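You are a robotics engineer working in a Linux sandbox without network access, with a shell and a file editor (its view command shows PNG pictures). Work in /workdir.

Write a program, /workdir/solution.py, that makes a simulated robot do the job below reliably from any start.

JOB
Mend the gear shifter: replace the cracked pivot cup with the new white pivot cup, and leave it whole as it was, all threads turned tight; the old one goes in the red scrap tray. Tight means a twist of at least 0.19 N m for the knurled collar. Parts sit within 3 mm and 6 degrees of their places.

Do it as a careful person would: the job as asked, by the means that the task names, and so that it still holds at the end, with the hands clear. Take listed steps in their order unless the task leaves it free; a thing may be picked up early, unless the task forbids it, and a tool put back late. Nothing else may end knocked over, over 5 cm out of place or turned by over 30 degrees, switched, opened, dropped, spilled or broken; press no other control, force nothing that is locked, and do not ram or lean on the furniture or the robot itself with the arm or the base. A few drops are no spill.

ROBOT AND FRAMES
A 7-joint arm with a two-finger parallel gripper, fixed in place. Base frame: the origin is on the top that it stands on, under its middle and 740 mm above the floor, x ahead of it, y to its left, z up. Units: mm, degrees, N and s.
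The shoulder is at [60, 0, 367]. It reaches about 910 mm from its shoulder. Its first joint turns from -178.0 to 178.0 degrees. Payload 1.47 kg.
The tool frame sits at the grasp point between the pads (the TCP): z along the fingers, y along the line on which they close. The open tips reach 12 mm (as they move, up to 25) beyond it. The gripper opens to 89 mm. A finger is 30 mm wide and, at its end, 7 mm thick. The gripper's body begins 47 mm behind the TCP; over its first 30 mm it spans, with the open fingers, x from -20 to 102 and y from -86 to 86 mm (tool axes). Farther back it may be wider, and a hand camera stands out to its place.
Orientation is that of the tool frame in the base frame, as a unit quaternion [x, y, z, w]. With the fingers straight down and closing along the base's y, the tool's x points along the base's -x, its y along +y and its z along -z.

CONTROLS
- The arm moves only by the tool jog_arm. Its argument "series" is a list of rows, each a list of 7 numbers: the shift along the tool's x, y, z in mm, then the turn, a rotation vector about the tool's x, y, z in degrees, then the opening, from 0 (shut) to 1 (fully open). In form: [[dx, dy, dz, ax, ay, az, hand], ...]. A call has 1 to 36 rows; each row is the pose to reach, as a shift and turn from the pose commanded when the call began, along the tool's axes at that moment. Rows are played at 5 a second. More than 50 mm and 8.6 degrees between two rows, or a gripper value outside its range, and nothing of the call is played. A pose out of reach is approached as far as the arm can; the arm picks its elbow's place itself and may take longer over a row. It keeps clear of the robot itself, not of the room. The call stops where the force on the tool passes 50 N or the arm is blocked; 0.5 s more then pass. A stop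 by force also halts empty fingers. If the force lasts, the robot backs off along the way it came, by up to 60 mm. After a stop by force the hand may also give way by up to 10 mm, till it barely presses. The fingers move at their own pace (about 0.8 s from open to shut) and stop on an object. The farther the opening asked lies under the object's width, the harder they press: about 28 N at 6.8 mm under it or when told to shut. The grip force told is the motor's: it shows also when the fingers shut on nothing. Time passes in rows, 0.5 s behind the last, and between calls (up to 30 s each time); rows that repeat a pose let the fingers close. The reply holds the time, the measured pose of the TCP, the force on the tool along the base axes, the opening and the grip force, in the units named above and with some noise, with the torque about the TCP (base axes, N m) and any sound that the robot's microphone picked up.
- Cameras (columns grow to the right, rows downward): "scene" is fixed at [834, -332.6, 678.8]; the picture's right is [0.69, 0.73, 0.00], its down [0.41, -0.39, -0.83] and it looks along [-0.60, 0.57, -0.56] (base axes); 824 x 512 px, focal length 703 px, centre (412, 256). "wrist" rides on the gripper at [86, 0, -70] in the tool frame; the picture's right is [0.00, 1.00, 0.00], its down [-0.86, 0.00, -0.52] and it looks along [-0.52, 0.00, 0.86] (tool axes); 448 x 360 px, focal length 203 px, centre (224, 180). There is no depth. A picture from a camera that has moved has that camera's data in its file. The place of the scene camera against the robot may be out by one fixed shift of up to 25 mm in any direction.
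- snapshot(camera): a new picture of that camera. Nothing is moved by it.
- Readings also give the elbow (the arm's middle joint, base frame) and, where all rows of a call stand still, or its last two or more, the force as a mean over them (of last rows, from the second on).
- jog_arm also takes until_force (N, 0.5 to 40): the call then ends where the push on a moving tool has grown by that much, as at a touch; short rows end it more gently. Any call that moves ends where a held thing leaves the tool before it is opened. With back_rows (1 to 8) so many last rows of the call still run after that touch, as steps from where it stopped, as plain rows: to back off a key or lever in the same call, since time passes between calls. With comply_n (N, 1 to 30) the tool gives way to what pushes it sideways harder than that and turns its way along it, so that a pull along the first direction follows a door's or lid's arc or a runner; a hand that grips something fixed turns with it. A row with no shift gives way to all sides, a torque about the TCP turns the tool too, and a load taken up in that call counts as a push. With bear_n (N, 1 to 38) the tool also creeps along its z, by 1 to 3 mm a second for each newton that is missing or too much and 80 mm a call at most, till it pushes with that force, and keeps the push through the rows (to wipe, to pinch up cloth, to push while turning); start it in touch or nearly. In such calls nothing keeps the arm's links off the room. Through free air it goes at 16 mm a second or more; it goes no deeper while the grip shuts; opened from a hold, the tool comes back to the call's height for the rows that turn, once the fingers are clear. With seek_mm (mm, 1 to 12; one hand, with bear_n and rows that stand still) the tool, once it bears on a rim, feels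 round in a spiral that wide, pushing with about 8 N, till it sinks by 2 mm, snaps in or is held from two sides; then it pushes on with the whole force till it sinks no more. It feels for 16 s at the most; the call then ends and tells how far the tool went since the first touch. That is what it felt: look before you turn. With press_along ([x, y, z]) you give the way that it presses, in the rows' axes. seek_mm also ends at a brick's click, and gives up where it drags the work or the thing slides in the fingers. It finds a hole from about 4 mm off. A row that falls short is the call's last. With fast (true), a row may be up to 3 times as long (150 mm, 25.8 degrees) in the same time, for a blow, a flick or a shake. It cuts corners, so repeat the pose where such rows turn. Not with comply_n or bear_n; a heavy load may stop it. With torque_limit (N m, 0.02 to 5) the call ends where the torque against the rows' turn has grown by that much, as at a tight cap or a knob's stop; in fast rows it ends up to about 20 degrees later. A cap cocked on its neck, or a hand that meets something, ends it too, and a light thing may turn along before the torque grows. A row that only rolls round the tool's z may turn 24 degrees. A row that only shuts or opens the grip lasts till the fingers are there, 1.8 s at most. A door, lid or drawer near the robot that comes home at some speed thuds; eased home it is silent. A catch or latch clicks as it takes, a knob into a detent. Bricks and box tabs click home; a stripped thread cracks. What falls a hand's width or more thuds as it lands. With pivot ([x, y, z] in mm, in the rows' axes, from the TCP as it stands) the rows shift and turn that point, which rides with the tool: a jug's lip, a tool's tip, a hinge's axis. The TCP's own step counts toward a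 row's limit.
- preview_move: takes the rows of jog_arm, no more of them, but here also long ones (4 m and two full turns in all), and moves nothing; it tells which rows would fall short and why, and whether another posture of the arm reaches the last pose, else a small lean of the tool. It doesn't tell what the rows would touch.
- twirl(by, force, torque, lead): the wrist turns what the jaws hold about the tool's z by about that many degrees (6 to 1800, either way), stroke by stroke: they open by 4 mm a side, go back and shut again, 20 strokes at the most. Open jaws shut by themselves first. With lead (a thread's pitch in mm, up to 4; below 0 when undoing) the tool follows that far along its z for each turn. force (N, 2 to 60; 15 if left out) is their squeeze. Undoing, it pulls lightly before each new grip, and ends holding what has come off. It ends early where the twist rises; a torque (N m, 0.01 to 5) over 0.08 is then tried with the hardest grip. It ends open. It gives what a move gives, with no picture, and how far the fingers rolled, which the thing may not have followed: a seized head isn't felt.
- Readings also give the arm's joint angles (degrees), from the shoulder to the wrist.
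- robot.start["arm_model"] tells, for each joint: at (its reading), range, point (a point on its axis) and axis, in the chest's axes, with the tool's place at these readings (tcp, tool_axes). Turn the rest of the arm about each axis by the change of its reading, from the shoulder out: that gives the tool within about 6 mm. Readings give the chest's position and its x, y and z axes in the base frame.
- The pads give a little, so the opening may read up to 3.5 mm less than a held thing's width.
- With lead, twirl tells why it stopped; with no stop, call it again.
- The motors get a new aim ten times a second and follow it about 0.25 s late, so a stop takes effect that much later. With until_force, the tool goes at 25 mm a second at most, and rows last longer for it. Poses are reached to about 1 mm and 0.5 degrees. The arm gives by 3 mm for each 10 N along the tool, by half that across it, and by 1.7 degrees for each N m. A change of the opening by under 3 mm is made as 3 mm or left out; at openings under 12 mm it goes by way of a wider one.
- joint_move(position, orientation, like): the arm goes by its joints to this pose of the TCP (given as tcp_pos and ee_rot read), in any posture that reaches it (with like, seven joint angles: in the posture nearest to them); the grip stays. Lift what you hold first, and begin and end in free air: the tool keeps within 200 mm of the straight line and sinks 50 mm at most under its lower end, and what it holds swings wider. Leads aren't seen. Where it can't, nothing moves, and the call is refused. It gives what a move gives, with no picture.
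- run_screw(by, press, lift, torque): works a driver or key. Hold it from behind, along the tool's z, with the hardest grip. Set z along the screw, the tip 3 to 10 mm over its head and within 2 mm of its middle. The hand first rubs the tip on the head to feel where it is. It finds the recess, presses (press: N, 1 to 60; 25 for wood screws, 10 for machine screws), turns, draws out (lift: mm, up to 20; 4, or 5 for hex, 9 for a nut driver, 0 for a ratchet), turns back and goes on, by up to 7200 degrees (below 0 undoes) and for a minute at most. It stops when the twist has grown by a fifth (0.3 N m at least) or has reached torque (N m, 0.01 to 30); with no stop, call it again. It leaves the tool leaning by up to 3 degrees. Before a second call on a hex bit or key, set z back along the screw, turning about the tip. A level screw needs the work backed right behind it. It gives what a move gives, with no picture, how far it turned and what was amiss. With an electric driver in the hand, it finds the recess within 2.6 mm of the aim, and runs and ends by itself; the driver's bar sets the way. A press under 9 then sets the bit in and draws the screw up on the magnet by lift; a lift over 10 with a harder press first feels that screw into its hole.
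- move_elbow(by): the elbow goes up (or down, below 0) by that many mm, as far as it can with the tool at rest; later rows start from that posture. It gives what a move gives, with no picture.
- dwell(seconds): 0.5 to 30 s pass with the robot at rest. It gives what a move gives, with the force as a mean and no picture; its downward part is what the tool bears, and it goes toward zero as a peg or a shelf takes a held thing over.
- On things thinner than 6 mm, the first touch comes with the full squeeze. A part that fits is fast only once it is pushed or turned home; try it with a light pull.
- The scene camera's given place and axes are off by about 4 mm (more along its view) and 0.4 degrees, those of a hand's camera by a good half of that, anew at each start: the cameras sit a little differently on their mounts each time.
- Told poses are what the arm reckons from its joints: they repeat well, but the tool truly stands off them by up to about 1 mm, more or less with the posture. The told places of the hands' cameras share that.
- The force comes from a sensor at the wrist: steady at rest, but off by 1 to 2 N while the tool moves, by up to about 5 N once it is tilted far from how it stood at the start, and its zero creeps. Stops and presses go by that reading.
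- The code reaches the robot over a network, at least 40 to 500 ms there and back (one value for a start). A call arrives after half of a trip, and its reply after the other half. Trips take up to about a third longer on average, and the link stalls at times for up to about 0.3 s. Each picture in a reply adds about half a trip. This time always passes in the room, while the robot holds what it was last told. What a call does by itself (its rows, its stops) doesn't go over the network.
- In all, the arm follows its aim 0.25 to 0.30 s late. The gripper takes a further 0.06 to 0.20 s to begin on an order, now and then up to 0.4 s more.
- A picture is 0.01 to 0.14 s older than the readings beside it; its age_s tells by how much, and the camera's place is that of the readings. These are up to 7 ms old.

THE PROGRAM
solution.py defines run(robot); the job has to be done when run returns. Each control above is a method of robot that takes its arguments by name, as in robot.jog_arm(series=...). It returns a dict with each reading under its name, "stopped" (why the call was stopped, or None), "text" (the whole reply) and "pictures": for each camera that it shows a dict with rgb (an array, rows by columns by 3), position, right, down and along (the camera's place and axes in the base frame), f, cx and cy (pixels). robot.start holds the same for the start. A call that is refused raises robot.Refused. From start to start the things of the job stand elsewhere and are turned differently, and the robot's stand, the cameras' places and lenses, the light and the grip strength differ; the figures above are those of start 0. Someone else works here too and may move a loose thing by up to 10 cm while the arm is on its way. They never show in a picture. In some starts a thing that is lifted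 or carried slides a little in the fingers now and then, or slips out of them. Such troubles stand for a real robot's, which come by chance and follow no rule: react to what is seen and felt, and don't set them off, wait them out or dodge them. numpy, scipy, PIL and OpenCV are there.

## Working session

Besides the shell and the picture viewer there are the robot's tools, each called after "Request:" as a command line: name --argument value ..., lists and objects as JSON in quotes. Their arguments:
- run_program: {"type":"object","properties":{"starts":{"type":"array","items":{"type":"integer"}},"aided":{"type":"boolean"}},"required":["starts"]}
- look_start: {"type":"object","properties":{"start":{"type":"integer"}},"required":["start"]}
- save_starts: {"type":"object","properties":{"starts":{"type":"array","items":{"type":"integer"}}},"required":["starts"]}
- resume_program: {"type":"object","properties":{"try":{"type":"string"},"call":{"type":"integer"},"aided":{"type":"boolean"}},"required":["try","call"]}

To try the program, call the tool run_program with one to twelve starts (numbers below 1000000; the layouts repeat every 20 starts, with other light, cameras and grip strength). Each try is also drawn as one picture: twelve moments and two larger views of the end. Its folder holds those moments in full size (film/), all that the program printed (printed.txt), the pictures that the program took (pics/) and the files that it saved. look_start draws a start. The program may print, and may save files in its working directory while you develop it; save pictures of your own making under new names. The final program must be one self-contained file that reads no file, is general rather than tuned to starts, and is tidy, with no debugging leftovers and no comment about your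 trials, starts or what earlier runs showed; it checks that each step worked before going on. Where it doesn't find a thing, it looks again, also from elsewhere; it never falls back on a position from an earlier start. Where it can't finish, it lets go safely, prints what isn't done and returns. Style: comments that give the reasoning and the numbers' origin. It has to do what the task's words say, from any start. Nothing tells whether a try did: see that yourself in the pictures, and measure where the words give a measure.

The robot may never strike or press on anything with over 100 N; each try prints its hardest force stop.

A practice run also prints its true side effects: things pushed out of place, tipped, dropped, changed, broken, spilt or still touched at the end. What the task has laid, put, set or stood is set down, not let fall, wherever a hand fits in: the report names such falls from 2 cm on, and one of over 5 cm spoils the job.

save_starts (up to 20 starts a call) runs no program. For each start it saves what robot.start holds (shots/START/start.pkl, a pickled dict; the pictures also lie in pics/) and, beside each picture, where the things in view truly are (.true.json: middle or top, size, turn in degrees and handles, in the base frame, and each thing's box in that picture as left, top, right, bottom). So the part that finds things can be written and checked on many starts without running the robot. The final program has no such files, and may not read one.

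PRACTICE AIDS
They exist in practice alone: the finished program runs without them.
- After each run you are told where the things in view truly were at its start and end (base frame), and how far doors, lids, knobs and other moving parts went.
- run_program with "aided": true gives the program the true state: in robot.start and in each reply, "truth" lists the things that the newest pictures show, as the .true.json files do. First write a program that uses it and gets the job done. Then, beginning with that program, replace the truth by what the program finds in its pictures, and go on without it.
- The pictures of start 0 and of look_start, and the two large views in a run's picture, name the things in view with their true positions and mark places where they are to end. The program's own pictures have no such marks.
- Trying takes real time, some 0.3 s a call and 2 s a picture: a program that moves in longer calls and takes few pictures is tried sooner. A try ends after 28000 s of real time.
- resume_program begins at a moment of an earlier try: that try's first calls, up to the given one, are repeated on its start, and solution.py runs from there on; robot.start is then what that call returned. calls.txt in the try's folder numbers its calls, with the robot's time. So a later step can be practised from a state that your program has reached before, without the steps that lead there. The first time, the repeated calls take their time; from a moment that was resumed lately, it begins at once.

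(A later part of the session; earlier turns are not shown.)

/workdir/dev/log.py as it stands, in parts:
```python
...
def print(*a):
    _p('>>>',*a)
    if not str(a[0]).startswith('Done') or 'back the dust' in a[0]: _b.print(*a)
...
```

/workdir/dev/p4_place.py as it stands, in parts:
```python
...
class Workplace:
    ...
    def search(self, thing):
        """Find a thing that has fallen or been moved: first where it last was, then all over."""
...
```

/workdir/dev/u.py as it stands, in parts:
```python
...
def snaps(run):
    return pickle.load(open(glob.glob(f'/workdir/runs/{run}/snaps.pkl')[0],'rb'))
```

```bash
cd /workdir/runs; ls | tail -30; grep -n "Attempt\|Not done" 015_start128/log.txt 015_start137/log.txt; sed -n '/Done: lift out/,$p' 015_start128/log.txt | cut -c1-260 | head -90
```

```text
013_start66
013_start67
013_start70
013_start73
013_start76
013_start79
014_start100
014_start101
014_start102
014_start103
014_start104
014_start105
014_start106
014_start107
014_start109
014_start112
014_start114
014_start118
015_start120
015_start121
015_start122
015_start123
015_start124
015_start128
015_start131
015_start135
015_start137
015_start62
015_start66
015_start70
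015_start128/log.txt:237:>>> Attempt 1 failed: the arm fell short (out of reach).
015_start128/log.txt:245:>>> Attempt 2 failed: the arm fell short (out of reach).
015_start128/log.txt:253:>>> Attempt 3 failed: the arm fell short (out of reach).
015_start128/log.txt:261:>>> Attempt 4 failed: the arm fell short (out of reach).
015_start128/log.txt:269:>>> Attempt 5 failed: the arm fell short (out of reach).
015_start128/log.txt:270:>>> Not done: put in the white cup; put back the lever with its seat ring; screw the collar on tight; put back the dust boot.
015_start137/log.txt:253:>>> Attempt 1 failed: the arm fell short (out of reach).
015_start137/log.txt:260:>>> Attempt 2 failed: the arm fell short (out of reach).
015_start137/log.txt:267:>>> Attempt 3 failed: the arm fell short (out of reach).
015_start137/log.txt:274:>>> Attempt 4 failed: the arm fell short (out of reach).
015_start137/log.txt:281:>>> Attempt 5 failed: the arm fell short (out of reach).
015_start137/log.txt:282:>>> Not done: put in the white cup; put back the lever with its seat ring; screw the collar on tight; put back the dust boot.
>>> Done: lift out the lever with its seat ring.
  > pick cracked cup
#130 jog_a  t 275.6 [10.2, -649.9, 182.8] yaw 86 lean -0 0 F [-0.19, 0.35, 0.22] Tz 0.0 w 51.2 0.0 q [-94, 44, -1, 77, 0, 59, 0]
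   PLAN ([-9.8, -380.0, 111.0], 'roll 0', [0.0, 0.0, 0.0]) gap 105 0.3s
   PLAN [183, 0] gap 33 0.0s
#131 jog_a  t 279.3 [-9.9, -379.6, 182.7] yaw 80 lean 0 0 F [-0.2, 0.5, 0.2] Tz 0.0 w 51.2 0.1 q [-94, -1, -7, 146, 0, 36, 0]
#132 joint  t 280.3 [-10.0, -380.0, 183.8] yaw 80 lean 0 0 F [-0.2, 0.3, 0.2] Tz 0.02 w 51.2 0.0 q [-94, -1, -7, 145, 0, 36, 0]
#133 jog_a  t 281.4 [-9.2, -380.1, 171.6] yaw 80 lean 0 0 F [-0.1, 0.2, 0.5] Tz 0.01 w 51.2 0.1 q [-93, 0, -7, 146, 0, 34, 0]
#134 snap 20 wrist
   FIT cracked cup 1 views [-9.8, -380.0, 67.2] tilt 0.0 yaw 0 q 0.60
#135 jog_a  t 282.9 [-9.9, -379.6, 170.7] yaw 80 lean 0 0 F [-0.22, 0.35, 0.27] Tz 0.01 w 51.2 0.1 q [-93, 0, -7, 146, 0, 34, 0]
#136 jog_a {'until_force': 4} t 286.1 [-9.6, -380.1, 111.1] yaw 80 lean 0 0 F [-0.3, 0.4, 0.4] Tz 0.01 w 51.2 0.0 q [-98, 11, -2, 146, 1, 22, -1]
#137 jog_a  t 287.2 [-9.6, -380.0, 111.3] yaw 80 lean -0 0 F [-0.3, 0.44, 0.32] Tz 0.01 w 51.2 0.1 q [-98, 11, -2, 146, 1, 22, -1]
#138 jog_a  t 288.8 [-9.6, -380.0, 111.3] yaw 80 lean -0 0 F [-0.43, 0.46, 0.49] Tz 0.01 w 30.1 26.9 q [-98, 11, -2, 146, 1, 22, -1]
#139 jog_a {'until_force': 15} t 292.1 [-9.4, -380.0, 171.0] yaw 80 lean -0 0 F [-0.1, 0.5, 0.1] Tz 0.0 w 30.1 26.6 q [-97, 1, -4, 146, 0, 34, 0]
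   PLAN ([257.9, -62.1, 49.0], 'roll -0', [0.0, 0.0, 0.0]) gap 26 0.4s
   PLAN ([257.9, -62.1, 49.0], 'roll -0', [0.0, 0.0, 0.0]) gap 26 0.4s
   PLAN [202, 0] gap 46 0.1s
#140 jog_a  t 299.8 [257.8, -62.2, 183.0] yaw 163 lean -0 0 F [-0.2, 0.4, 0.0] Tz -0.01 w 30.1 26.4 q [-2, -46, -22, 178, -22, 48, 14]
#141 joint  t 301.9 [258.0, -62.2, 182.8] yaw 163 lean -0 0 F [-0.2, 0.4, 0.3] Tz 0.0 w 30.1 26.9 q [-41, -49, 34, 177, 32, 51, -22]
#142 jog_a  t 303.5 [258.1, -62.3, 129.0] yaw 163 lean -0 0 F [0.4, 0.0, 0.1] Tz 0.0 w 30.1 26.0 q [-32, -28, 24, 181, 25, 27, -15]
#143 snap 21 wrist
      T cracked pivot cup [257.0, -62.0, 98.0] -7.0 0 [84.0, 113.0]
   FIT scrap tray 1 views [262.9, -58.5, 0.0] tilt 0.0 yaw 90 q 0.79
  > lower
#144 jog_a  t 305.0 [262.7, -58.3, 128.7] yaw 163 lean -0 0 F [-0.6, 0.0, 0.3] Tz 0.0 w 30.1 27.3 q [-31, -27, 25, 180, 25, 26, -14]
#145 jog_a {'until_force': 4} t 312.8 [263.3, -58.7, 48.7] yaw 163 lean 0 0 F [-0.1, 0.3, 0.1] Tz 0.0 w 30.1 27.3 q [-4, 12, -24, 175, -39, -8, 28] stopped in row 35: the force on the tool changed by as much as was asked; the commanded pose now lies on the r
  > let_go cracked cup
#146 jog_a  t 314.5 [262.8, -58.6, 48.6] yaw 163 lean 0 0 F [-0.19, 0.36, 0.13] Tz 0.0 w 50.9 0.0 q [-4, 12, -24, 175, -39, -8, 28]
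#147 jog_a  t 317.3 [262.3, -59.1, 109.1] yaw 163 lean 0 0 F [-0.4, 0.1, 0.3] Tz 0.0 w 50.9 0.0 q [48, 22, -80, 158, -128, -28, 119]
#148 snap 22 wrist
      T cracked pivot cup [262.0, -58.0, 19.0] -7.0 0 [4.0, 33.0]
   FIT cracked cup 1 views [261.6, -58.2, 4.0] tilt 0.0 yaw 83 q 0.76
>>> Done: put the cracked cup in the scrap tray.
  > pick white cup
#149 jog_a  t 319.0 [262.4, -58.8, 108.9] yaw 163 lean 0 0 F [-0.16, 0.31, 0.31] Tz -0.01 w 50.9 0.0 q [48, 22, -80, 158, -128, -28, 119]
   PLAN ([93.2, -697.8, 45.0], 'roll -45', [0.0, 0.0, 0.0]) gap 24 0.7s
   PLAN [183, 0] gap 52 0.1s
#150 jog_a  t 325.7 [127.3, -567.2, 183.2] yaw 132 lean 0 0 F [0.0, 0.4, 0.3] Tz 0.0 w 50.9 0.1 q [-75, 78, -58, 26, -123, -88, 131] out of reach, approached as far as the arm can: row 25 (row 25: the arm is stretched; short by 24.0 mm and 1.0
#151 dwell {'seconds': 1.0} t 327.5 [127.5, -567.4, 183.4] yaw 132 lean 0 0 F [-0.09, 0.39, 0.27] Tz 0.0 w 50.9 0.1 q [-75, 78, -58, 26, -123, -88, 131]
>>> Attempt 1 failed: the arm fell short (out of reach).
  > regroup
#152 jog_a  t 329.1 [127.5, -567.4, 183.3] yaw 132 lean 0 0 F [-0.07, 0.37, 0.24] Tz 0.0 w 70.7 0.1 q [-75, 78, -58, 26, -123, -88, 131]
#153 jog_a  t 330.9 [128.0, -565.7, 215.2] yaw 133 lean -0 0 F [-0.1, 0.3, 0.2] Tz 0.0 w 70.7 0.2 q [-74, 77, -69, 26, -114, -92, 129]
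  > review
   PLAN [480, 0] gap 243 0.1s
#154 jog_a  t 332.1 [128.0, -565.8, 215.3] yaw 133 lean -0 0 F [-0.1, 0.2, 0.2] Tz -0.01 w 70.7 0.0 q [-74, 77, -69, 26, -114, -92, 129] out of reach, approached as far as the arm can: row 1 (row 1: joint 6 at its end (1 is at the shoulder); short
#155 dwell {'seconds': 1.0} t 333.9 [128.0, -565.8, 215.3] yaw 133 lean -0 0 F [-0.07, 0.16, 0.18] Tz 0.0 w 70.7 0.1 q [-74, 77, -69, 26, -114, -92, 129]
>>> Attempt 2 failed: the arm fell short (out of reach).
  > regroup
#156 jog_a  t 335.5 [128.0, -565.8, 215.2] yaw 133 lean -0 0 F [-0.08, 0.16, 0.17] Tz 0.0 w 88.8 0.0 q [-74, 77, -69, 26, -114, -92, 129]
#157 jog_a  t 336.5 [127.9, -565.8, 215.2] yaw 133 lean -0 0 F [0.0, 0.2, 0.2] Tz 0.0 w 88.8 0.1 q [-74, 77, -69, 26, -114, -92, 129]
  > review
   PLAN [480, 0] gap 243 0.1s
#158 jog_a  t 338.1 [127.7, -564.2, 243.8] yaw 133 lean -1 1 F [-0.5, 0.1, 0.4] Tz -0.01 w 88.8 0.0 q [-72, 75, -73, 28, -112, -94, 128] out of reach, approached as far as the arm can: row 2 (row 2: joint 6 at its end (1 is at the shoulder); short
#159 dwell {'seconds': 1.0} t 339.9 [128.1, -564.1, 243.4] yaw 133 lean -1 1 F [-0.19, 0.23, 0.2] Tz -0.01 w 88.8 0.0 q [-72, 75, -73, 28, -112, -94, 128]
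>>> Attempt 3 failed: the arm fell short (out of reach).
  > regroup
#160 jog_a  t 341.2 [128.0, -564.1, 243.4] yaw 133 lean -1 1 F [-0.18, 0.26, 0.2] Tz -0.01 w 88.8 0.0 q [-72, 75, -73, 28, -112, -94, 128]
#161 jog_a  t 342.2 [127.9, -563.8, 242.4] yaw 133 lean -1 1 F [-0.1, 0.2, 0.2] Tz -0.01 w 88.8 0.0 q [-71, 74, -74, 31, -112, -94, 127]
  > review
   PLAN [480, 0] gap 243 0.1s
#162 jog_a  t 343.4 [127.8, -563.8, 251.6] yaw 133 lean -1 1 F [-0.1, 0.4, 0.5] Tz -0.01 w 88.8 0.0 q [-71, 74, -74, 30, -112, -94, 127] out of reach, approached as far as the arm can: row 1 (row 1: joint 6 at its end (1 is at the shoulder); short
#163 dwell {'seconds': 1.0} t 345.2 [127.5, -563.8, 251.3] yaw 133 lean -1 1 F [-0.17, 0.24, 0.11] Tz 0.0 w 88.8 0.1 q [-72, 74, -74, 30, -112, -94, 127]
>>> Attempt 4 failed: the arm fell short (out of reach).
  > regroup
#164 jog_a  t 346.4 [127.5, -563.8, 251.3] yaw 133 lean -1 1 F [-0.15, 0.23, 0.13] Tz -0.01 w 88.8 0.1 q [-72, 74, -74, 30, -112, -94, 127]
#165 jog_a  t 347.5 [127.5, -563.8, 251.3] yaw 133 lean -1 1 F [-0.2, 0.2, 0.2] Tz -0.01 w 88.8 0.1 q [-72, 74, -74, 30, -112, -94, 127]
  > review
   PLAN [480, 0] gap 243 0.1s
#166 jog_a  t 348.6 [127.5, -562.3, 262.9] yaw 133 lean -1 1 F [-0.1, 0.0, 0.3] Tz 0.0 w 88.8 0.0 q [-74, 73, -72, 26, -113, -96, 129] out of reach, approached as far as the arm can: row 1 (row 1: joint 6 at its end (1 is at the shoulder); short
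#167 dwell {'seconds': 1.0} t 350.4 [127.4, -562.3, 263.0] yaw 133 lean -1 1 F [-0.14, 0.06, 0.23] Tz 0.0 w 88.8 0.2 q [-74, 73, -72, 26, -113, -96, 129]
>>> Attempt 5 failed: the arm fell short (out of reach).
>>> Not done: put in the white cup; put back the lever with its seat ring; screw the collar on tight; put back the dust boot.
#168 jog_a  t 351.6 [127.4, -562.3, 263.0] yaw 133 lean -1 1 F [-0.15, 0.07, 0.24] Tz 0.0 w 88.8 0.1 q [-74, 73, -72, 26, -113, -96, 129]
#169 jog_a  t 352.6 [126.3, -562.1, 267.6] yaw 132 lean -1 2 F [-0.3, 0.1, 0.3] Tz 0.0 w 88.8 0.0 q [-74, 73, -70, 24, -115, -96, 130] out of reach, approached as far as the arm can: row 1 (row 1: joint 6 at its end (1 is at the shoulder); short
#170 dwell {'seconds': 1.0} t 354.4 [127.0, -562.2, 267.8] yaw 133 lean -1 2 F [-0.13, 0.14, 0.24] Tz 0.0 w 88.8 0.0 q [-74, 73, -70, 24, -115, -96, 130]
>>> The hand could not be taken clear: the arm fell short (out of reach).
>>> cpu 17 snaps 23
```

```bash
cd /workdir/runs; sed -n '/Done: put the cracked/,$p' 015_start137/log.txt | cut -c1-280 | head -70; cd ../dev; cat layouts.py u.py; python3 -c "
import pickle
d=pickle.load(open('/workdir/runs/015_start137/snaps.pkl','rb'))
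print(d['start']['arm_model']); print(d['start']['text'])"
```

```text
>>> Done: put the cracked cup in the scrap tray.
  > pick white cup
#149 jog_a  t 321.4 [486.1, -569.7, 109.4] yaw 142 lean -0 -0 F [-0.08, -0.48, -0.3] Tz 0.01 w 51.1 0.1 q [-52, 68, -3, 46, 3, 66, -16]
   PLAN ([-10.3, -282.6, 44.3], 'roll 149', [0.0, -15.0, -0.0]) gap 8 3.8s
   PLAN [326, 0] gap 10 2.7s
#150 jog_a  t 336.1 [48.7, -313.8, 326.3] yaw -41 lean 0 -13 F [-0.3, -0.8, -0.2] Tz 0.04 w 51.1 0.0 q [-92, -38, -7, 153, 8, 58, 120]
#151 jog_a  t 337.9 [-9.9, -282.7, 326.0] yaw -74 lean 0 -15 F [0.0, -0.5, -0.5] Tz 0.01 w 51.1 0.1 q [-105, -48, -4, 160, 6, 56, 142]
#152 joint  t 339.0 [-10.3, -282.8, 326.2] yaw -73 lean 0 -15 F [-0.1, -0.5, -0.5] Tz 0.0 w 51.1 0.2 q [-109, -48, -1, 160, 10, 57, 139]
#153 jog_a  t 342.1 [-10.3, -282.8, 104.4] yaw -73 lean 0 -15 F [-0.4, -0.6, -0.3] Tz 0.02 w 51.1 0.1 q [-46, 1, -47, 164, 86, 6, 75]
#154 snap 23 wrist
   FIT white cup 1 views [-5.7, -284.9, 0.0] tilt 0.0 yaw 0 q 0.79
#155 jog_a  t 343.6 [-7.2, -279.4, 104.3] yaw -73 lean 0 -15 F [-0.3, -0.6, -0.5] Tz 0.03 w 51.1 0.0 q [-46, 1, -47, 165, 87, 5, 75]
#156 jog_a {'until_force': 4} t 346.8 [-7.3, -280.6, 44.3] yaw -73 lean 0 -15 F [-0.3, -0.5, -0.3] Tz 0.02 w 51.1 0.0 q [-47, 25, -44, 157, 118, 23, 50]
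#157 snap 24 wrist
   FIT white cup 1 views [-5.7, -285.2, 0.0] tilt 0.0 yaw 0 q 0.71
#158 jog_a  t 348.2 [-7.2, -280.8, 44.3] yaw -73 lean 0 -15 F [-0.2, -0.5, -0.3] Tz 0.03 w 51.1 0.1 q [-47, 25, -44, 157, 118, 23, 50]
#159 jog_a  t 349.8 [-7.4, -280.6, 44.2] yaw -73 lean 0 -15 F [-0.19, -0.42, -0.31] Tz 0.02 w 30.1 28.3 q [-47, 25, -44, 157, 118, 23, 50]
#160 jog_a {'until_force': 15} t 353.1 [-7.0, -280.1, 104.2] yaw -73 lean 0 -15 F [-0.2, -0.6, -0.5] Tz 0.01 w 30.1 27.9 q [-45, 1, -47, 165, 86, 5, 75]
  > park
   PLAN ([425.9, 16.9, 44.3], 'roll 0', [0.0, -15.0, -0.0]) gap 44 0.1s
   PLAN [202, 0] gap 14 2.7s
#161 jog_a  t 361.5 [131.9, -184.9, 173.3] yaw 9 lean -0 -15 F [-0.1, -0.6, -0.6] Tz 0.03 w 30.1 27.6 q [-87, -45, 8, 181, 28, 48, 69] out of reach, approached as far as the arm can: row 17 (row 17: the arm would meet the robot's body; short by 
#162 dwell {'seconds': 1.0} t 363.2 [131.4, -185.0, 173.5] yaw 9 lean -0 -15 F [-0.06, -0.65, -0.43] Tz 0.04 w 30.1 27.9 q [-88, -46, 8, 181, 28, 48, 69]
>>> Attempt 1 failed: the arm fell short (out of reach).
  > regroup
#163 jog_a {'until_force': 15} t 366.4 [131.6, -184.9, 233.6] yaw 9 lean -0 -15 F [-0.2, -0.6, -0.5] Tz 0.03 w 30.1 27.6 q [-91, -57, 6, 175, 23, 66, 74]
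  > review
   PLAN [480, 0] gap 51 0.1s
#164 jog_a  t 371.0 [131.8, -184.7, 174.4] yaw 9 lean 0 -15 F [-0.2, -0.5, -0.3] Tz 0.03 w 30.1 27.7 q [-87, -46, 8, 181, 28, 48, 70] out of reach, approached as far as the arm can: row 4 (row 4: the arm would meet the robot's body; short by 4.
#165 dwell {'seconds': 1.0} t 372.7 [131.8, -184.7, 174.2] yaw 9 lean -0 -15 F [-0.08, -0.53, -0.35] Tz 0.03 w 30.1 28.0 q [-87, -46, 8, 181, 28, 48, 70]
>>> Attempt 2 failed: the arm fell short (out of reach).
  > regroup
#166 jog_a {'until_force': 15} t 376.0 [131.5, -184.8, 234.3] yaw 9 lean 0 -15 F [-0.1, -0.6, -0.5] Tz 0.02 w 30.1 27.7 q [-91, -58, 7, 175, 23, 66, 74]
  > review
   PLAN [480, 0] gap 50 0.1s
#167 jog_a  t 380.6 [131.5, -185.1, 174.9] yaw 9 lean 0 -15 F [-0.2, -0.3, -0.4] Tz 0.02 w 30.1 28.1 q [-87, -46, 8, 181, 28, 49, 70] out of reach, approached as far as the arm can: row 4 (row 4: the arm would meet the robot's body; short by 5.
#168 dwell {'seconds': 1.0} t 382.4 [131.5, -185.2, 174.8] yaw 9 lean 0 -15 F [-0.22, -0.44, -0.27] Tz 0.03 w 30.1 27.9 q [-87, -46, 8, 181, 28, 49, 70]
>>> Attempt 3 failed: the arm fell short (out of reach).
  > regroup
#169 jog_a {'until_force': 15} t 385.6 [131.5, -185.1, 235.2] yaw 9 lean 0 -15 F [-0.2, -0.6, -0.2] Tz 0.03 w 30.1 27.8 q [-90, -58, 7, 175, 22, 66, 74]
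  > review
   PLAN [480, 0] gap 51 0.1s
#170 jog_a  t 390.4 [131.6, -184.7, 174.8] yaw 9 lean 0 -15 F [-0.1, -0.4, -0.3] Tz 0.03 w 30.1 27.8 q [-87, -46, 7, 181, 27, 48, 70] out of reach, approached as far as the arm can: row 4 (row 4: the arm would meet the robot's body; short by 5.
#171 dwell {'seconds': 1.0} t 392.1 [131.6, -184.8, 175.1] yaw 9 lean -0 -15 F [-0.15, -0.59, -0.23] Tz 0.03 w 30.1 27.7 q [-87, -46, 7, 181, 27, 49, 70]
>>> Attempt 4 failed: the arm fell short (out of reach).
  > regroup
#172 jog_a {'until_force': 15} t 395.3 [131.4, -185.1, 235.4] yaw 9 lean 0 -15 F [-0.1, -0.5, -0.6] Tz 0.02 w 30.1 28.0 q [-91, -58, 7, 175, 23, 66, 74]
  > review
   PLAN [480, 0] gap 51 0.1s
#173 jog_a  t 399.6 [131.4, -184.8, 174.9] yaw 9 lean 0 -15 F [0.0, -0.5, -0.3] Tz 0.03 w 30.1 27.9 q [-87, -46, 8, 181, 28, 49, 70] out of reach, approached as far as the arm can: row 4 (row 4: the arm would meet the robot's body; short by 5.
#174 dwell {'seconds': 1.0} t 401.4 [131.4, -184.8, 175.1] yaw 9 lean 0 -15 F [-0.01, -0.45, -0.22] Tz 0.03 w 30.1 27.8 q [-87, -46, 8, 181, 28, 49, 70]
>>> Attempt 5 failed: the arm fell short (out of reach).
>>> Not done: put in the white cup; put back the lever with its seat ring; screw the collar on tight; put back the dust boot.
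#175 jog_a {'until_force': 4} t 402.6 [131.4, -184.8, 174.1] yaw 9 lean 0 -15 F [0.0, -0.5, -0.3] Tz 0.03 w 30.1 27.9 q [-87, -46, 8, 181, 28, 48, 70] out of reach, approached as far as the arm can: row 2 (row 2: the arm would meet the robot's body; short by 5.
#176 dwell {'seconds': 1.0} t 404.4 [131.4, -184.8, 174.2] yaw 9 lean 0 -15 F [-0.05, -0.55, -0.28] Tz 0.03 w 30.1 28.4 q [-87, -46, 8, 181, 28, 48, 70]
>>> The hand could not be taken clear: the arm fell short (out of reach).
>>> cpu 49 snaps 25
from u import *
import re
src=open('/workdir/dev/aided.py').read(); TAB=eval(re.search(r'TAB=(\{.*\})\n',src)[1])
def layout(s):
    T={}
    for f in sorted(glob.glob('/workdir/runs/*/truth0.json')):
        if int(re.search(r'start(\d+)',f)[1])%20==s: T.update(json.load(open(f)))
    T.update(truth(s))
    if 'leaflet' not in T and 'white pivot cup' in T and tuple(T['white pivot cup']['centre'][:2]) in TAB: T['leaflet']=TAB[tuple(T['white pivot cup']['centre'][:2])]
    return T
if __name__=='__main__':
  for s in range(20):
    T=layout(s); z=start(s); t=T.get('shift lever') or T.get('rubber dust boot')
    if not t: print(s,list(T),z['tcp_pos']); continue
    S=np.array(t['centre']); A=Rz(t['yaw']); f=lambda p:((np.array(p)-S)@A)[:2].round()
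    o=[s,'S',S[:2],t['yaw'],'tcp',f(z['tcp_pos']),'base',f([0,0,0])]
    if 'white pivot cup' in T: o+=['cup',f(T['white pivot cup']['centre'])]
    if 'leaflet' in T:
        L=T['leaflet']; o+=['leaf',f(L['centre']),L['yaw']-t['yaw']]
        if 'white pivot cup' in T: o+=['cup in leaf',((np.array(T['white pivot cup']['centre'])-L['centre'])@Rz(L['yaw']))[:2].round()]
    print(*o)
import pickle,json,numpy as np,cv2,glob
from PIL import Image
from scipy.spatial.transform import Rotation as Rot
def start(s): return pickle.load(open(f'/workdir/shots/{s}/start.pkl','rb'))
def truth(s):
    T={}
    for c in ('scene','wrist'):
        for t in json.load(open(f'/workdir/shots/{s}/pics/000_{c}.true.json'))['things']: T[t['name']]=t
    return T
def pic(f):
    d=json.load(open(f[:-4]+'.json')); d={k:np.array(v) if isinstance(v,list) else v for k,v in d.items()}; d['rgb']=np.array(Image.open(f).convert('RGB')); return d
def proj(p,X):
    d=np.array(X,float)-p['position']; z=d@p['along']
    return np.stack([p['cx']+p['f']*(d@p['right'])/z,p['cy']+p['f']*(d@p['down'])/z],-1)
def ray(p,u,v): return p['along']+p['right']*(u-p['cx'])/p['f']+p['down']*(v-p['cy'])/p['f']
def hit(p,u,v,z):
    r=ray(p,u,v); return p['position']+r*(z-p['position'][2])/r[2]
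def Rz(a): return Rot.from_euler('z',a,degrees=True).as_matrix()
class Canvas:
    def __init__(s,p,k=2): s.p=p; s.k=k; s.im=cv2.resize(p['rgb'],None,fx=k,fy=k,interpolation=cv2.INTER_CUBIC)
    def line(s,X,c=(0,255,0),closed=False):
        X=np.array(X,float)
        if ((X-s.p['position'])@s.p['along']).min()<5: return
        cv2.polylines(s.im,[((proj(s.p,X)*s.k-.5)*16).astype(np.int32)],closed,c,1,cv2.LINE_AA,4)
    def box(s,lo,hi,R=np.eye(3),t=np.zeros(3),c=(0,255,0)):
        q=[(lo[0],lo[1]),(hi[0],lo[1]),(hi[0],hi[1]),(lo[0],hi[1])]
        for z in (lo[2],hi[2]): s.line(np.array([(*a,z) for a in q])@R.T+t,c,True)
        for a in q: s.line(np.array([(*a,lo[2]),(*a,hi[2])])@R.T+t,c)
    def circ(s,r,z,R=np.eye(3),t=np.zeros(3),c=(0,255,0)):
        a=np.linspace(0,2*np.pi,60); s.line(np.c_[r*np.cos(a),r*np.sin(a),z+0*a]@R.T+t,c)
    def ball(s,X,r,c=(255,255,0)):
        u=proj(s.p,X)*s.k; z=(X-s.p['position'])@s.p['along']
        if z>20: cv2.circle(s.im,tuple(int(v) for v in u),int(r*s.p['f']/z*s.k),c,1,cv2.LINE_AA)
def tile(ims,n,f='/workdir/dev/a.png'):
    h=max(i.shape[0] for i in ims); w=max(i.shape[1] for i in ims)
    W=np.zeros((h*((len(ims)+n-1)//n),w*min(n,len(ims)),3),np.uint8)
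    for k,i in enumerate(ims):
        if i.ndim==2: i=np.dstack([i]*3)
        W[k//n*h:k//n*h+i.shape[0],k%n*w:k%n*w+i.shape[1]]=i
    Image.fromarray(W).save(f)
def snaps(run):
    return pickle.load(open(glob.glob(f'/workdir/runs/{run}/snaps.pkl')[0],'rb'))
{'at': [-46.71, 1.03, -1.67, 116.85, 0.01, 62.11, 131.48], 'range': [[-175.0, 175.0], [-116.0, 118.0], [-175.0, 175.0], [-3.0, 181.0], [-175.0, 175.0], [-95.0, 178.0], [-175.0, 175.0]], 'point': [[60.0, 0.0, 0.0], [60.0, 0.0, 0.0], [63.6, -3.8, 293.0], [98.5, -43.1, 292.0], [323.6, -296.5, 200.4], [323.6, -296.5, 200.4], [374.1, -353.3, 103.4]], 'axis': [[0.0, 0.0, 1.0], [0.7279, 0.6857, 0.0], [0.0124, -0.0131, 0.9998], [0.7475, 0.6643, -0.0005], [0.587, -0.6609, -0.4677], [0.7476, 0.6642, -0.0004], [-0.0002, -0.0004, -1.0]], 'slides': [False, False, False, False, False, False, False], 'tcp': [374.1, -353.4, -46.4], 'tool_axes': [[-1.0, -0.0024, 0.0002], [-0.0024, 1.0, -0.0004], [-0.0002, -0.0004, -1.0]]}
time: 0.0
tcp_pos: [374.2, -353.3, 320.6]
ee_rot: [-0.001, 1.0, 0.0, 0.0]
force: [0.0, 0.0, 0.0]
wrist_torque: [0.0, 0.0, 0.0]
grip_width: 88.7
grip_force: 0.0
joint angles: [-46.7, 1.0, -1.7, 116.9, 0.0, 62.1, 131.5]
elbow: [98.0, -43.1, 658.9]
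chest position: [-0.1, 0.1, 366.9]
chest axes: [[1.0, 0.0002, 0.0], [-0.0002, 1.0, 0.0], [0.0, 0.0, 1.0]]
```

```bash
cd /workdir/dev; cat > q.py <<'E'
import sys,re,glob
for f in sorted(sum([glob.glob('/workdir/runs/%s*/log.txt'%a) for a in sys.argv[1:]],[])):
    step=0; o={}
    for l in open(f):
        if l.startswith('>>> Done'): step+=1
        m=re.search(r'^#(\d+).* t (\S+) (\[.*?\]) yaw \S+ lean (\S+ \S+) .* q (\[.*?\])',l)
        if not m: continue
        q=eval(m[5])
        if abs(q[4])>60 or q[5]<5 or q[3]>170:
            if step not in o or abs(q[4])>abs(o[step][3][4]): o[step]=(m[1],m[3],m[4],q)
    for s,v in o.items(): print(f.split('/')[-2],s,*v)
E
python3 q.py 012 013 014 015; ls ../runs/015_start124; cat ../runs/015_start124/printed.txt; cat ../runs/013_start62/printed.txt | tail -12
```

```text
012_start22 4 153 [58.8, 312.5, 48.8] 0 -0 [88, 17, 1, 159, -4, 4, 4]
012_start23 0 26 [261.5, -134.2, 189.7] -0 -0 [-18, -35, -19, 172, -16, 44, 56]
012_start23 1 38 [261.2, -134.6, 125.9] -0 0 [-34, -16, 0, 175, 0, 21, 0]
012_start23 2 102 [261.2, -134.4, 129.6] 0 0 [-12, -19, -30, 174, -23, 24, -113]
012_start23 3 121 [261.8, -134.4, 142.2] -0 -0 [-34, -21, 1, 174, 0, 27, 0]
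012_start23 4 136 [261.5, -134.4, 182.7] -0 0 [-33, -33, -1, 173, -1, 40, 0]
012_start23 5 167 [261.5, -134.2, 205.7] 0 0 [-30, -37, -4, 171, -3, 47, 2]
012_start23 6 175 [260.6, -134.2, 171.1] 0 0 [-33, -30, -1, 173, 0, 36, 0]
012_start23 7 214 [262.0, -133.9, 131.5] -0 -0 [-68, -22, 45, 173, 35, 28, 105]
012_start23 8 266 [261.3, -134.3, 137.8] 0 -0 [-34, -20, 0, 175, 0, 26, 0]
012_start25 3 131 [199.9, 189.7, 109.4] 0 0 [52, -12, 2, 176, 2, 16, -1]
012_start25 4 135 [199.4, 189.2, 183.6] -0 0 [52, -35, 2, 174, 2, 41, -2]
012_start25 5 163 [329.2, 107.2, 45.2] 0 0 [21, 16, 0, 163, -3, 1, 3]
012_start25 6 181 [199.5, 189.5, 183.1] 0 -0 [52, -35, 1, 174, 2, 41, -1]
012_start26 4 146 [261.1, -59.0, 205.5] 0 0 [-9, -49, -10, 176, -10, 53, 8]
012_start26 5 155 [262.8, -58.9, 109.3] 0 0 [-16, -17, -1, 181, -1, 16, 1]
012_start29 4 152 [8.3, 310.2, 49.2] 0 0 [97, 17, 1, 159, -4, 4, 3]
012_start29 5 173 [328.0, 40.3, 110.5] -1 2 [8, -6, 0, 171, -3, 14, 1]
012_start31 0 26 [262.2, -134.0, 189.9] -0 -0 [-19, -35, -18, 171, -15, 43, 56]
012_start31 1 38 [261.6, -135.1, 125.4] -0 0 [-34, -16, 0, 175, 0, 21, 0]
012_start31 2 102 [261.2, -134.3, 130.0] -0 -0 [-12, -19, -29, 174, -23, 24, -114]
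012_start31 3 121 [261.4, -134.6, 142.5] 0 0 [-34, -22, 0, 174, 0, 27, 0]
012_start31 4 136 [261.0, -134.7, 182.6] -0 0 [-33, -33, 0, 173, -1, 40, 1]
012_start31 5 171 [261.2, -133.4, 110.9] -1 0 [-34, -11, 0, 175, -2, 16, 2]
012_start31 6 175 [261.0, -133.7, 171.0] -1 0 [-33, -30, 0, 174, -1, 36, 1]
012_start31 7 214 [261.9, -134.4, 128.3] -0 -0 [-67, -21, 44, 173, 34, 26, 105]
012_start31 8 266 [261.7, -134.5, 137.8] 0 0 [-34, -20, 0, 174, 0, 26, 0]
012_start32 4 152 [9.4, 277.4, 48.9] 0 0 [98, 15, 1, 165, -4, 0, 18]
012_start44 1 47 [167.9, -313.6, 25.4] 0 0 [-70, 24, 0, 154, 3, 1, -2]
012_start44 4 151 [262.3, -59.7, 48.9] 0 0 [72, -34, -117, 167, -97, 30, 66]
012_start44 5 155 [262.3, -59.4, 108.8] -0 -0 [35, -34, -75, 175, -69, 36, 44]
012_start44 8 256 [167.5, -313.8, 25.7] 0 0 [-70, 24, 0, 154, 6, 2, -5]
012_start48 4 151 [262.8, -59.1, 48.9] 0 0 [68, -38, -114, 168, -98, 35, 65]
012_start48 5 155 [262.8, -58.4, 109.3] 0 0 [37, -39, -78, 175, -72, 40, 46]
012_start55 5 178 [268.0, 132.3, 45.1] -0 0 [31, 14, 2, 171, 4, -4, -108]
012_start57 3 129 [274.4, -7.2, 189.9] 0 0 [-2, -44, 0, 177, 0, 46, 0]
012_start57 4 136 [275.1, -7.1, 183.3] 0 -0 [-2, -41, 0, 177, 0, 44, 0]
012_start57 5 163 [-7.6, -279.3, 44.4] 0 -15 [-47, 26, -45, 157, 118, 24, 51]
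012_start57 6 197 [274.6, -6.6, 217.8] -0 0 [-7, -49, 6, 174, 6, 55, -4]
013_start62 4 153 [59.3, 312.7, 49.2] 0 0 [88, 17, 1, 159, -5, 4, 4]
013_start63 0 27 [261.5, -133.7, 189.9] -0 -0 [-19, -35, -18, 172, -15, 43, 56]
013_start63 1 39 [260.6, -134.1, 126.0] -0 0 [-34, -16, 0, 175, 0, 21, 0]
013_start63 2 103 [260.9, -133.8, 130.3] -0 0 [-12, -19, -29, 174, -23, 25, -113]
013_start63 3 122 [261.2, -134.2, 142.8] -0 0 [-35, -22, 1, 174, 1, 27, 0]
013_start63 4 137 [261.0, -133.8, 182.8] -0 0 [-32, -33, -2, 173, -2, 40, 2]
013_start63 5 169 [261.0, -134.3, 202.0] -0 0 [-31, -37, -4, 171, -3, 46, 2]
013_start63 6 178 [260.9, -133.4, 171.5] -0 0 [-33, -30, 0, 174, -1, 36, 1]
013_start63 7 217 [262.1, -134.1, 128.1] -0 -0 [-68, -21, 45, 173, 35, 26, 105]
013_start63 8 269 [261.0, -134.8, 138.0] -0 0 [-34, -20, 1, 175, 0, 26, 0]
013_start64 1 47 [169.8, -313.9, 26.2] -0 -0 [-69, 24, 0, 154, 4, 2, -3]
013_start64 4 147 [260.6, -63.8, 202.2] -0 0 [-10, -48, -9, 176, -9, 52, 6]
013_start64 5 157 [261.1, -58.4, 184.3] 0 0 [-12, -44, -7, 178, -7, 46, 6]
013_start64 8 257 [170.1, -314.2, 26.0] 0 0 [-70, 24, 0, 154, 2, 2, -2]
013_start65 3 131 [201.0, 190.4, 109.1] -0 -0 [52, -11, 2, 176, 2, 16, -1]
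013_start65 4 135 [200.6, 190.3, 183.2] -0 -0 [52, -34, 2, 174, 2, 41, -1]
013_start65 5 163 [331.2, 108.3, 45.0] 0 -0 [21, 16, 0, 163, 0, 1, 1]
013_start65 6 180 [200.2, 189.3, 218.5] -0 0 [46, -42, 10, 171, 8, 51, -6]
013_start66 4 176 [260.2, -62.6, 202.3] 0 -0 [-10, -48, -10, 176, -9, 52, 6]
013_start66 5 185 [261.5, -58.5, 108.9] 0 0 [-21, -17, 9, 181, 9, 17, -4]
013_start67 5 180 [220.3, -256.2, 41.9] -0 -25 [-26, 23, -35, 154, 101, 36, 20]
013_start70 0 26 [262.3, -135.2, 189.5] -0 -0 [-19, -35, -19, 171, -16, 43, 56]
013_start70 1 38 [262.3, -134.2, 126.2] 0 0 [-32, -16, -2, 175, -1, 21, 0]
013_start73 4 152 [59.0, 313.4, 49.8] -0 -0 [88, 17, 1, 159, -5, 4, 4]
013_start76 4 148 [259.1, -60.1, 128.8] 0 -0 [-10, -27, -11, 181, -11, 26, 7]
013_start76 5 156 [261.0, -58.8, 182.8] 0 0 [-13, -44, -4, 178, -4, 46, 3]
014_start100 2 126 [468.9, 215.3, 43.3] -0 25 [19, 33, 4, 126, -130, 6, 136]
014_start100 4 238 [238.9, 208.5, 45.5] 0 0 [49, 15, 0, 166, -1, -1, 1]
014_start100 7 352 [264.1, 232.4, 47.0] 0 -0 [47, 17, 1, 160, -2, 4, 1]
014_start101 1 86 [497.0, -32.3, 97.7] -0 55 [13, 30, -36, 142, 110, 65, -159]
014_start101 5 294 [363.4, -53.4, 195.1] -0 55 [70, -51, -118, 136, -164, -35, 59]
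014_start102 3 204 [639.3, 46.2, 139.9] -0 65 [-75, 81, 66, 126, -12, 0, -85]
014_start103 0 27 [262.2, -134.1, 189.8] -0 -0 [-18, -35, -19, 171, -16, 43, 56]
014_start103 1 38 [262.1, -134.5, 125.9] -0 0 [-32, -16, -2, 175, -2, 21, 1]
014_start104 1 75 [144.7, -593.5, 45.1] 0 55 [-46, 53, -33, 114, 173, 35, -145]
014_start104 4 224 [257.7, -62.3, 182.6] -0 0 [-40, -49, 32, 178, 31, 51, -21]
014_start104 5 429 [21.9, -373.3, 100.3] -0 55 [-65, 25, -5, 140, -71, 57, 161]
014_start104 8 569 [159.5, -668.4, 218.3] -0 55 [-79, 36, -3, 119, -1, -30, 3]
014_start105 3 128 [199.8, 188.8, 183.8] -0 0 [52, -35, 2, 174, 2, 41, -2]
014_start105 4 130 [199.8, 188.8, 183.7] -0 0 [52, -35, 2, 174, 2, 41, -2]
014_start105 5 333 [460.6, 60.6, 134.1] -1 53 [101, -38, -106, 160, -162, 47, 130]
014_start106 4 224 [262.0, -58.8, 109.4] -0 0 [-77, 18, 75, 156, 135, -26, -123]
014_start106 5 226 [262.1, -58.8, 109.4] -0 0 [-77, 18, 75, 156, 135, -26, -123]
014_start107 1 97 [490.8, -71.0, 179.3] -0 0 [7, 34, -24, 99, -163, -51, 65]
014_start107 4 335 [397.2, -67.0, 143.2] -0 55 [52, -60, -110, 172, -175, 45, 102]
014_start109 1 74 [458.7, 203.2, 42.9] -0 55 [47, 36, -2, 135, -108, 51, 170]
014_start109 4 220 [9.3, 311.2, 49.2] 0 0 [97, 17, 2, 159, -3, 4, 2]
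014_start109 8 388 [479.4, 203.5, 41.3] 0 55 [46, 38, -3, 132, -109, 49, 169]
014_start112 4 209 [310.1, 8.0, 174.6] -0 0 [19, -30, -22, 171, -18, 38, 12]
014_start112 5 411 [243.4, -59.9, 125.2] 0 0 [32, -79, -84, 177, -84, 79, 48]
014_start114 0 26 [263.6, -135.7, 190.3] -0 -0 [-19, -34, -19, 171, -15, 43, 56]
014_start114 1 37 [262.7, -134.9, 126.0] -0 0 [-34, -16, 0, 174, 0, 21, 0]
014_start114 2 99 [262.0, -134.6, 129.4] 0 -0 [-12, -19, -29, 174, -23, 24, -113]
014_start114 3 152 [527.9, -375.3, 144.4] 0 32 [-64, 33, 22, 124, -18, -4, -6]
014_start118 5 264 [368.2, 63.9, 189.9] -0 55 [-48, 30, 13, 142, -119, -53, 13]
015_start122 4 145 [59.1, 312.2, 48.8] -0 -0 [87, 17, 1, 159, -8, 4, 6]
015_start123 0 27 [261.3, -136.0, 189.6] -0 -0 [-19, -35, -18, 171, -16, 43, 56]
015_start123 1 38 [261.7, -134.3, 125.8] -0 -0 [-34, -16, 0, 175, 0, 22, 0]
015_start123 2 93 [261.7, -134.8, 128.5] 0 -0 [-12, -18, -29, 174, -23, 24, -113]
015_start123 3 117 [261.5, -134.3, 142.6] 0 -0 [-34, -21, 0, 174, 0, 27, 0]
015_start123 4 131 [260.9, -134.0, 183.3] -0 0 [-33, -33, -1, 173, -1, 40, 1]
015_start123 5 185 [261.3, -134.0, 161.7] 0 0 [-31, -28, -4, 174, -3, 33, 2]
015_start123 6 194 [260.3, -134.4, 170.1] 0 0 [-32, -30, -2, 174, -1, 36, 0]
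015_start123 7 230 [262.2, -134.0, 128.0] 0 -0 [-68, -21, 46, 173, 36, 26, 104]
015_start123 8 281 [261.6, -134.4, 139.9] 0 0 [-34, -21, 0, 174, 0, 26, 0]
015_start124 1 45 [168.5, -313.7, 26.4] 0 0 [-72, 24, 0, 154, -2, 2, 1]
015_start124 4 143 [182.8, -302.1, 119.2] 0 0 [17, -50, -95, 152, -72, 52, -18]
015_start124 5 194 [262.9, -58.5, 108.8] 0 0 [-23, -17, 12, 180, 12, 16, -6]
015_start124 8 314 [169.5, -314.5, 26.2] -0 0 [-69, 24, -1, 154, 4, 2, -3]
015_start128 4 147 [262.3, -59.1, 109.1] 0 0 [48, 22, -80, 158, -128, -28, 119]
015_start128 5 149 [262.4, -58.8, 108.9] 0 0 [48, 22, -80, 158, -128, -28, 119]
015_start131 0 26 [262.7, -133.6, 189.5] -0 -0 [-19, -35, -18, 172, -15, 43, 56]
015_start131 1 37 [262.0, -134.4, 125.7] -0 -0 [-32, -16, -2, 174, -1, 22, 1]
015_start131 2 85 [261.7, -134.1, 127.4] 0 -0 [-12, -18, -29, 174, -23, 24, -113]
015_start131 3 116 [261.8, -133.9, 142.4] 0 0 [-34, -22, 0, 174, 0, 27, 0]
015_start131 4 130 [261.6, -134.6, 183.4] 0 0 [-33, -33, -1, 172, -1, 40, 1]
015_start131 5 159 [261.4, -134.2, 162.6] -0 -0 [-34, -28, 0, 174, 0, 34, 0]
015_start131 6 168 [260.8, -134.4, 171.2] 0 0 [-33, -30, -1, 174, 0, 36, -2]
015_start131 7 204 [262.1, -134.3, 128.5] 0 -0 [-67, -21, 44, 173, 34, 26, 105]
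015_start131 8 255 [262.1, -134.4, 140.1] -0 -0 [-33, -21, -1, 174, -1, 26, 1]
015_start135 5 169 [267.8, 133.6, 45.4] 0 -0 [34, 14, -2, 171, -4, -4, -102]
015_start137 3 126 [276.0, -6.8, 108.8] -0 -0 [-12, -16, 17, 179, 16, 17, -10]
015_start137 4 130 [275.3, -6.9, 183.5] -0 -0 [-12, -42, 15, 177, 14, 45, -9]
015_start137 5 156 [-7.3, -280.6, 44.3] 0 -15 [-47, 25, -44, 157, 118, 23, 50]
015_start62 4 146 [59.1, 312.9, 49.5] -0 -0 [88, 17, 1, 159, -4, 4, 4]
015_start66 4 144 [262.1, -58.6, 49.4] -0 0 [-28, 12, 23, 176, 35, -8, -23]
015_start66 5 148 [262.2, -58.5, 108.8] -0 0 [-10, -17, -11, 181, -12, 17, 8]
015_start70 0 26 [262.3, -134.8, 190.0] -0 -0 [-19, -35, -19, 171, -16, 43, 56]
015_start70 1 37 [262.0, -134.4, 125.6] 0 0 [-33, -16, -1, 175, -1, 21, 0]
015_start70 2 85 [261.7, -134.6, 127.6] 0 -0 [-7, -19, -35, 174, -28, 24, -110]
015_start70 3 116 [261.7, -134.3, 142.6] -0 -0 [-34, -22, 1, 174, 0, 27, 0]
015_start70 4 130 [261.7, -134.4, 183.1] -0 0 [-32, -33, -2, 173, -2, 40, 1]
015_start70 5 183 [261.9, -134.1, 162.2] 0 0 [-23, -28, -15, 174, -12, 34, 8]
015_start70 6 192 [257.4, -135.2, 169.2] -1 0 [-33, -30, -1, 174, -3, 36, 1]
015_start70 7 229 [262.1, -134.3, 127.7] 0 -0 [-67, -21, 44, 173, 35, 26, 105]
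015_start70 8 280 [261.9, -134.1, 139.2] -0 -0 [-31, -20, -3, 174, -2, 26, 2]
calls.txt
film
film.png
log.txt
pics
printed.txt
snaps.pkl
solution.py
Attempt 1 failed: the arm fell short (out of reach).
Attempt 2 failed: the part slipped out of the fingers.
Attempt 1 failed: something is in the way to the collar.
Done: put back the dust boot.
cpu 40 snaps 54
Attempt 1 failed: the part slipped out of the fingers.
Attempt 2 failed: the dust boot caught on its way down.
Attempt 3 failed: the dust boot could not be gripped.
Attempt 4 failed: the dust boot could not be gripped.
Attempt 5 failed: the dust boot could not be gripped.
Not done: put back the dust boot.
cpu 72 snaps 125
```

```bash
cd /workdir/dev; python3 drops.py 014 015 013 012 | cut -c1-230
```

```text
012_start22
012_start23
012_start25
012_start26
012_start29
012_start31
012_start32
012_start44
012_start48
012_start55
012_start57
012_start58
013_start60
013_start61
013_start62
   #265 s33 dust boot REAL | T - | True [470.7, 136.6, 7.5] tilt 90.0 yaw 89 | insp 2 | the dust boot caught on its way down.
013_start63
013_start64
013_start65
013_start66
   #105 s15 collar REAL | T - | - | insp 0 | ok
   #316 s41 dust boot REAL | T - | True [-112.8, -575.4, 0.0] tilt 0.0 yaw -1 | insp 1 | ok
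013_start67
013_start70
   #44 s13 dust boot REAL | T - | False [592.0, -253.2, 0.0] tilt 0.0 yaw 0 | insp 2 | the dust boot is nowhere to be seen.
013_start73
013_start76
013_start79
014_start100
   #104 s15 collar foot 55 | T  [485.0, 219.0, 25.0] 105.0 90 [-10.0, 60.0] | True [502.3, 223.7, 24.8] tilt 90.0 yaw -165 | insp 2 | ok
   #168 s28 lever foot 78 | T  [650.0, 110.0, 68.0] 11.0 0 [4.0, 133.0] | True [650.3, 109.5, 4.1] tilt 0.0 yaw 14 | insp 1 | ok
   #217 s37 cracked cup foot 55 | T  [239.0, 209.0, 15.0] 30.0 0 [0.0, 29.0] | True [238.7, 209.0, 0.0] tilt 0.0 yaw 11 | insp 1 | ok
   #264 s47 white cup foot 60 | T  [529.0, 183.0, 15.0] -166.0 0 [0.0, 29.0] | True [528.9, 182.8, 0.0] tilt 0.0 yaw -6 | insp 1 | ok
   #331 s59 collar foot 196 | T  [264.0, 232.0, 18.0] -143.0 0 [0.0, 36.0] | True [263.5, 232.5, 0.0] tilt 0.0 yaw -2 | insp 1 | ok
014_start101
   #44 s13 dust boot foot 196 | T  [330.0, 90.0, 121.0] -3.0 0 [100.0, 142.0] | True [329.4, 90.2, 116.2] tilt 180.0 yaw 2 | insp 2 | ok
   #217 s37 white cup foot 117 | T  [342.0, 98.0, 99.0] -2.0 0 [84.0, 113.0] | True [327.3, 94.4, 97.9] tilt 90.0 yaw 15 | insp 3 | ok
   #344 s67 lever foot 55 | T  [460.0, 111.0, 13.0] 69.0 86 [-7.0, 33.0] | True [376.8, 96.4, 14.7] tilt 90.0 yaw 17 | insp 4 | the lever is nowhere to be seen.
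014_start102
   #47 s13 dust boot foot 50 | T  [376.0, 209.0, 21.0] 27.0 0 [0.0, 42.0] | True [375.8, 209.3, 0.0] tilt 0.0 yaw -0 | insp 1 | ok
   #155 s23 lever foot 95 | T  [551.0, 42.0, 13.0] -79.0 88 [-3.0, 28.0] | True [492.5, 46.8, 14.7] tilt 90.0 yaw -6 | insp 5 | the lever is nowhere to be seen.
014_start103
   #44 s13 dust boot foot 139 | T  [578.0, -686.0, -719.0] -154.0 180 [-740.0, -698.0] | False [294.0, -228.9, 0.0] tilt 0.0 yaw 0 | insp 1 | the dust boot is nowhere to be seen.
014_start104
   #43 s13 dust boot foot 186 | T  [180.0, -290.0, 20.0] 106.0 122 [-25.0, 65.0] | True [162.6, -288.7, 32.3] tilt 123.0 yaw -7 | insp 2 | ok
   #143 s24 collar foot 167 | T  [167.0, -312.0, 18.0] -76.0 0 [0.0, 36.0] | - | insp 0 | ok
   #227 s31 cracked cup foot 84 | T  [268.0, -79.0, 19.0] -13.0 0 [4.0, 33.0] | True [268.5, -79.1, 4.4] tilt 0.0 yaw 6 | insp 1 | the arm fell short (stopped in row 7: 
   #303 s48 white cup foot 106 | T  [-9.0, -377.0, 92.0] -5.0 49 [69.0, 116.0] | True [-23.4, -375.7, 94.3] tilt 90.0 yaw -14 | insp 3 | the arm fell short (out of reach).
014_start105
   #166 s24 white cup foot 119 | T  [473.0, 210.0, 94.0] 83.0 116 [71.0, 117.0] | True [473.8, 226.6, 90.5] tilt 90.0 yaw -92 | insp 2 | the white cup is stuck.
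014_start106
   #47 s13 dust boot foot 48 | T  [-115.0, -571.0, 21.0] -97.0 0 [0.0, 42.0] | True [-114.6, -570.9, 0.0] tilt 0.0 yaw 3 | insp 1 | ok
   #135 s21 collar foot 177 | T  [126.0, -593.0, 18.0] -83.0 0 [0.0, 36.0] | - | insp 0 | ok
   #184 s25 lever foot 105 | T  [10.0, -651.0, 68.0] -80.0 0 [4.0, 133.0] | - | insp 0 | ok
   #239 s34 white cup foot 117 | T  [199.0, -442.0, 15.0] 113.0 0 [0.0, 29.0] | True [200.6, -441.8, 29.0] tilt 180.0 yaw -0 | insp 2 | ok
   #372 s70 lever foot 94 | T  [-7.0, -490.0, 38.0] -160.0 58 [-11.0, 86.0] | False [-1.9, -487.8, 0.0] tilt 0.0 yaw 0 | insp 3 | the lever is nowhere to be seen.
014_start107
   #44 s13 dust boot foot 162 | T  [743.0, 74.0, 20.0] -27.0 122 [-18.0, 59.0] | False [553.6, 68.1, 0.0] tilt 0.0 yaw 0 | insp 3 | ok
   #164 s31 collar foot 191 | T  [672.0, 90.0, 18.0] -100.0 0 [0.0, 36.0] | - | insp 0 | ok
   #261 s42 cracked cup foot 83 | T  [797.0, -124.0, 19.0] 93.0 90 [0.0, 38.0] | True [811.0, -123.9, 19.4] tilt 90.0 yaw -177 | insp 1 | the cracked cup caught on its way down
   #307 s54 cracked cup REAL | T  [442.0, -20.0, 15.0] 0.0 90 [-1.0, 31.0] | True [442.8, -5.0, 15.1] tilt 90.0 yaw -90 | insp 1 | the arm fell short (out of reach).
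014_start109
   #44 s13 dust boot foot 126 | T  [337.0, 216.0, 20.0] 168.0 122 [-25.0, 65.0] | True [324.4, 203.4, 32.3] tilt 123.0 yaw 44 | insp 2 | ok
   #142 s24 collar foot 167 | T  [316.0, 217.0, 18.0] 24.0 0 [0.0, 36.0] | - | insp 0 | ok
   #329 s44 dust boot foot 195 | T  [366.0, 192.0, 20.0] 14.0 122 [-25.0, 65.0] | True [368.9, 209.7, 32.3] tilt 123.0 yaw -97 | insp 3 | ok
014_start112
   #42 s13 dust boot foot 176 | T  [520.0, -114.0, 21.0] -11.0 0 [0.0, 42.0] | - | insp 0 | ok
   #117 s17 collar foot 186 | T  [460.0, 126.0, 18.0] 12.0 0 [0.0, 36.0] | - | insp 0 | ok
   #200 s24 cracked cup foot 117 | T  [330.0, -10.0, 81.0] 5.0 0 [66.0, 95.0] | True [329.6, -9.7, 66.6] tilt 0.0 yaw 0 | insp 1 | ok
   #252 s34 white cup foot 106 | T  [326.0, -9.0, 92.0] -85.0 47 [68.0, 117.0] | False [330.2, -9.8, 66.0] tilt 0.0 yaw 0 | insp 3 | the white cup is nowhere to be seen.
014_start114
   #122 s17 lever foot 75 | T  [549.0, -389.0, 13.0] -130.0 88 [-6.0, 32.0] | True [509.5, -352.7, 14.7] tilt 90.0 yaw -42 | insp 1 | the part slipped out of the fingers.
   #153 s24 lever REAL | T  [594.0, -433.0, 12.0] 152.0 96 [-8.0, 31.0] | False [521.5, -372.3, 0.0] tilt 0.0 yaw 0 | insp 1 | the lever is nowhere to be seen.
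014_start118
   #43 s13 dust boot foot 164 | T  [565.0, -13.0, 21.0] -17.0 0 [0.0, 42.0] | - | insp 0 | ok
   #119 s17 collar foot 96 | T  [540.0, 231.0, 18.0] 152.0 0 [0.0, 36.0] | True [540.4, 231.8, 0.0] tilt 0.0 yaw -0 | insp 1 | ok
   #191 s29 cracked cup foot 74 | T  [59.0, 361.0, 19.0] 73.0 0 [4.0, 33.0] | True [59.5, 361.5, 4.2] tilt 0.0 yaw 4 | insp 1 | ok
   #243 s39 white cup foot 109 | T  [378.0, 91.0, 94.0] -152.0 66 [70.0, 117.0] | True [379.2, 104.2, 88.0] tilt 90.0 yaw -105 | insp 1 | the arm fell short (out of reach).
015_start120
015_start121
015_start122
015_start123
015_start124
   #159 s26 cracked cup REAL | T  [-39.0, -515.0, 15.0] -136.0 0 [0.0, 29.0] | True [-38.8, -514.5, 0.0] tilt 0.0 yaw -4 | insp 1 | ok
015_start128
015_start131
015_start135
015_start137
015_start62
015_start66
015_start70
```

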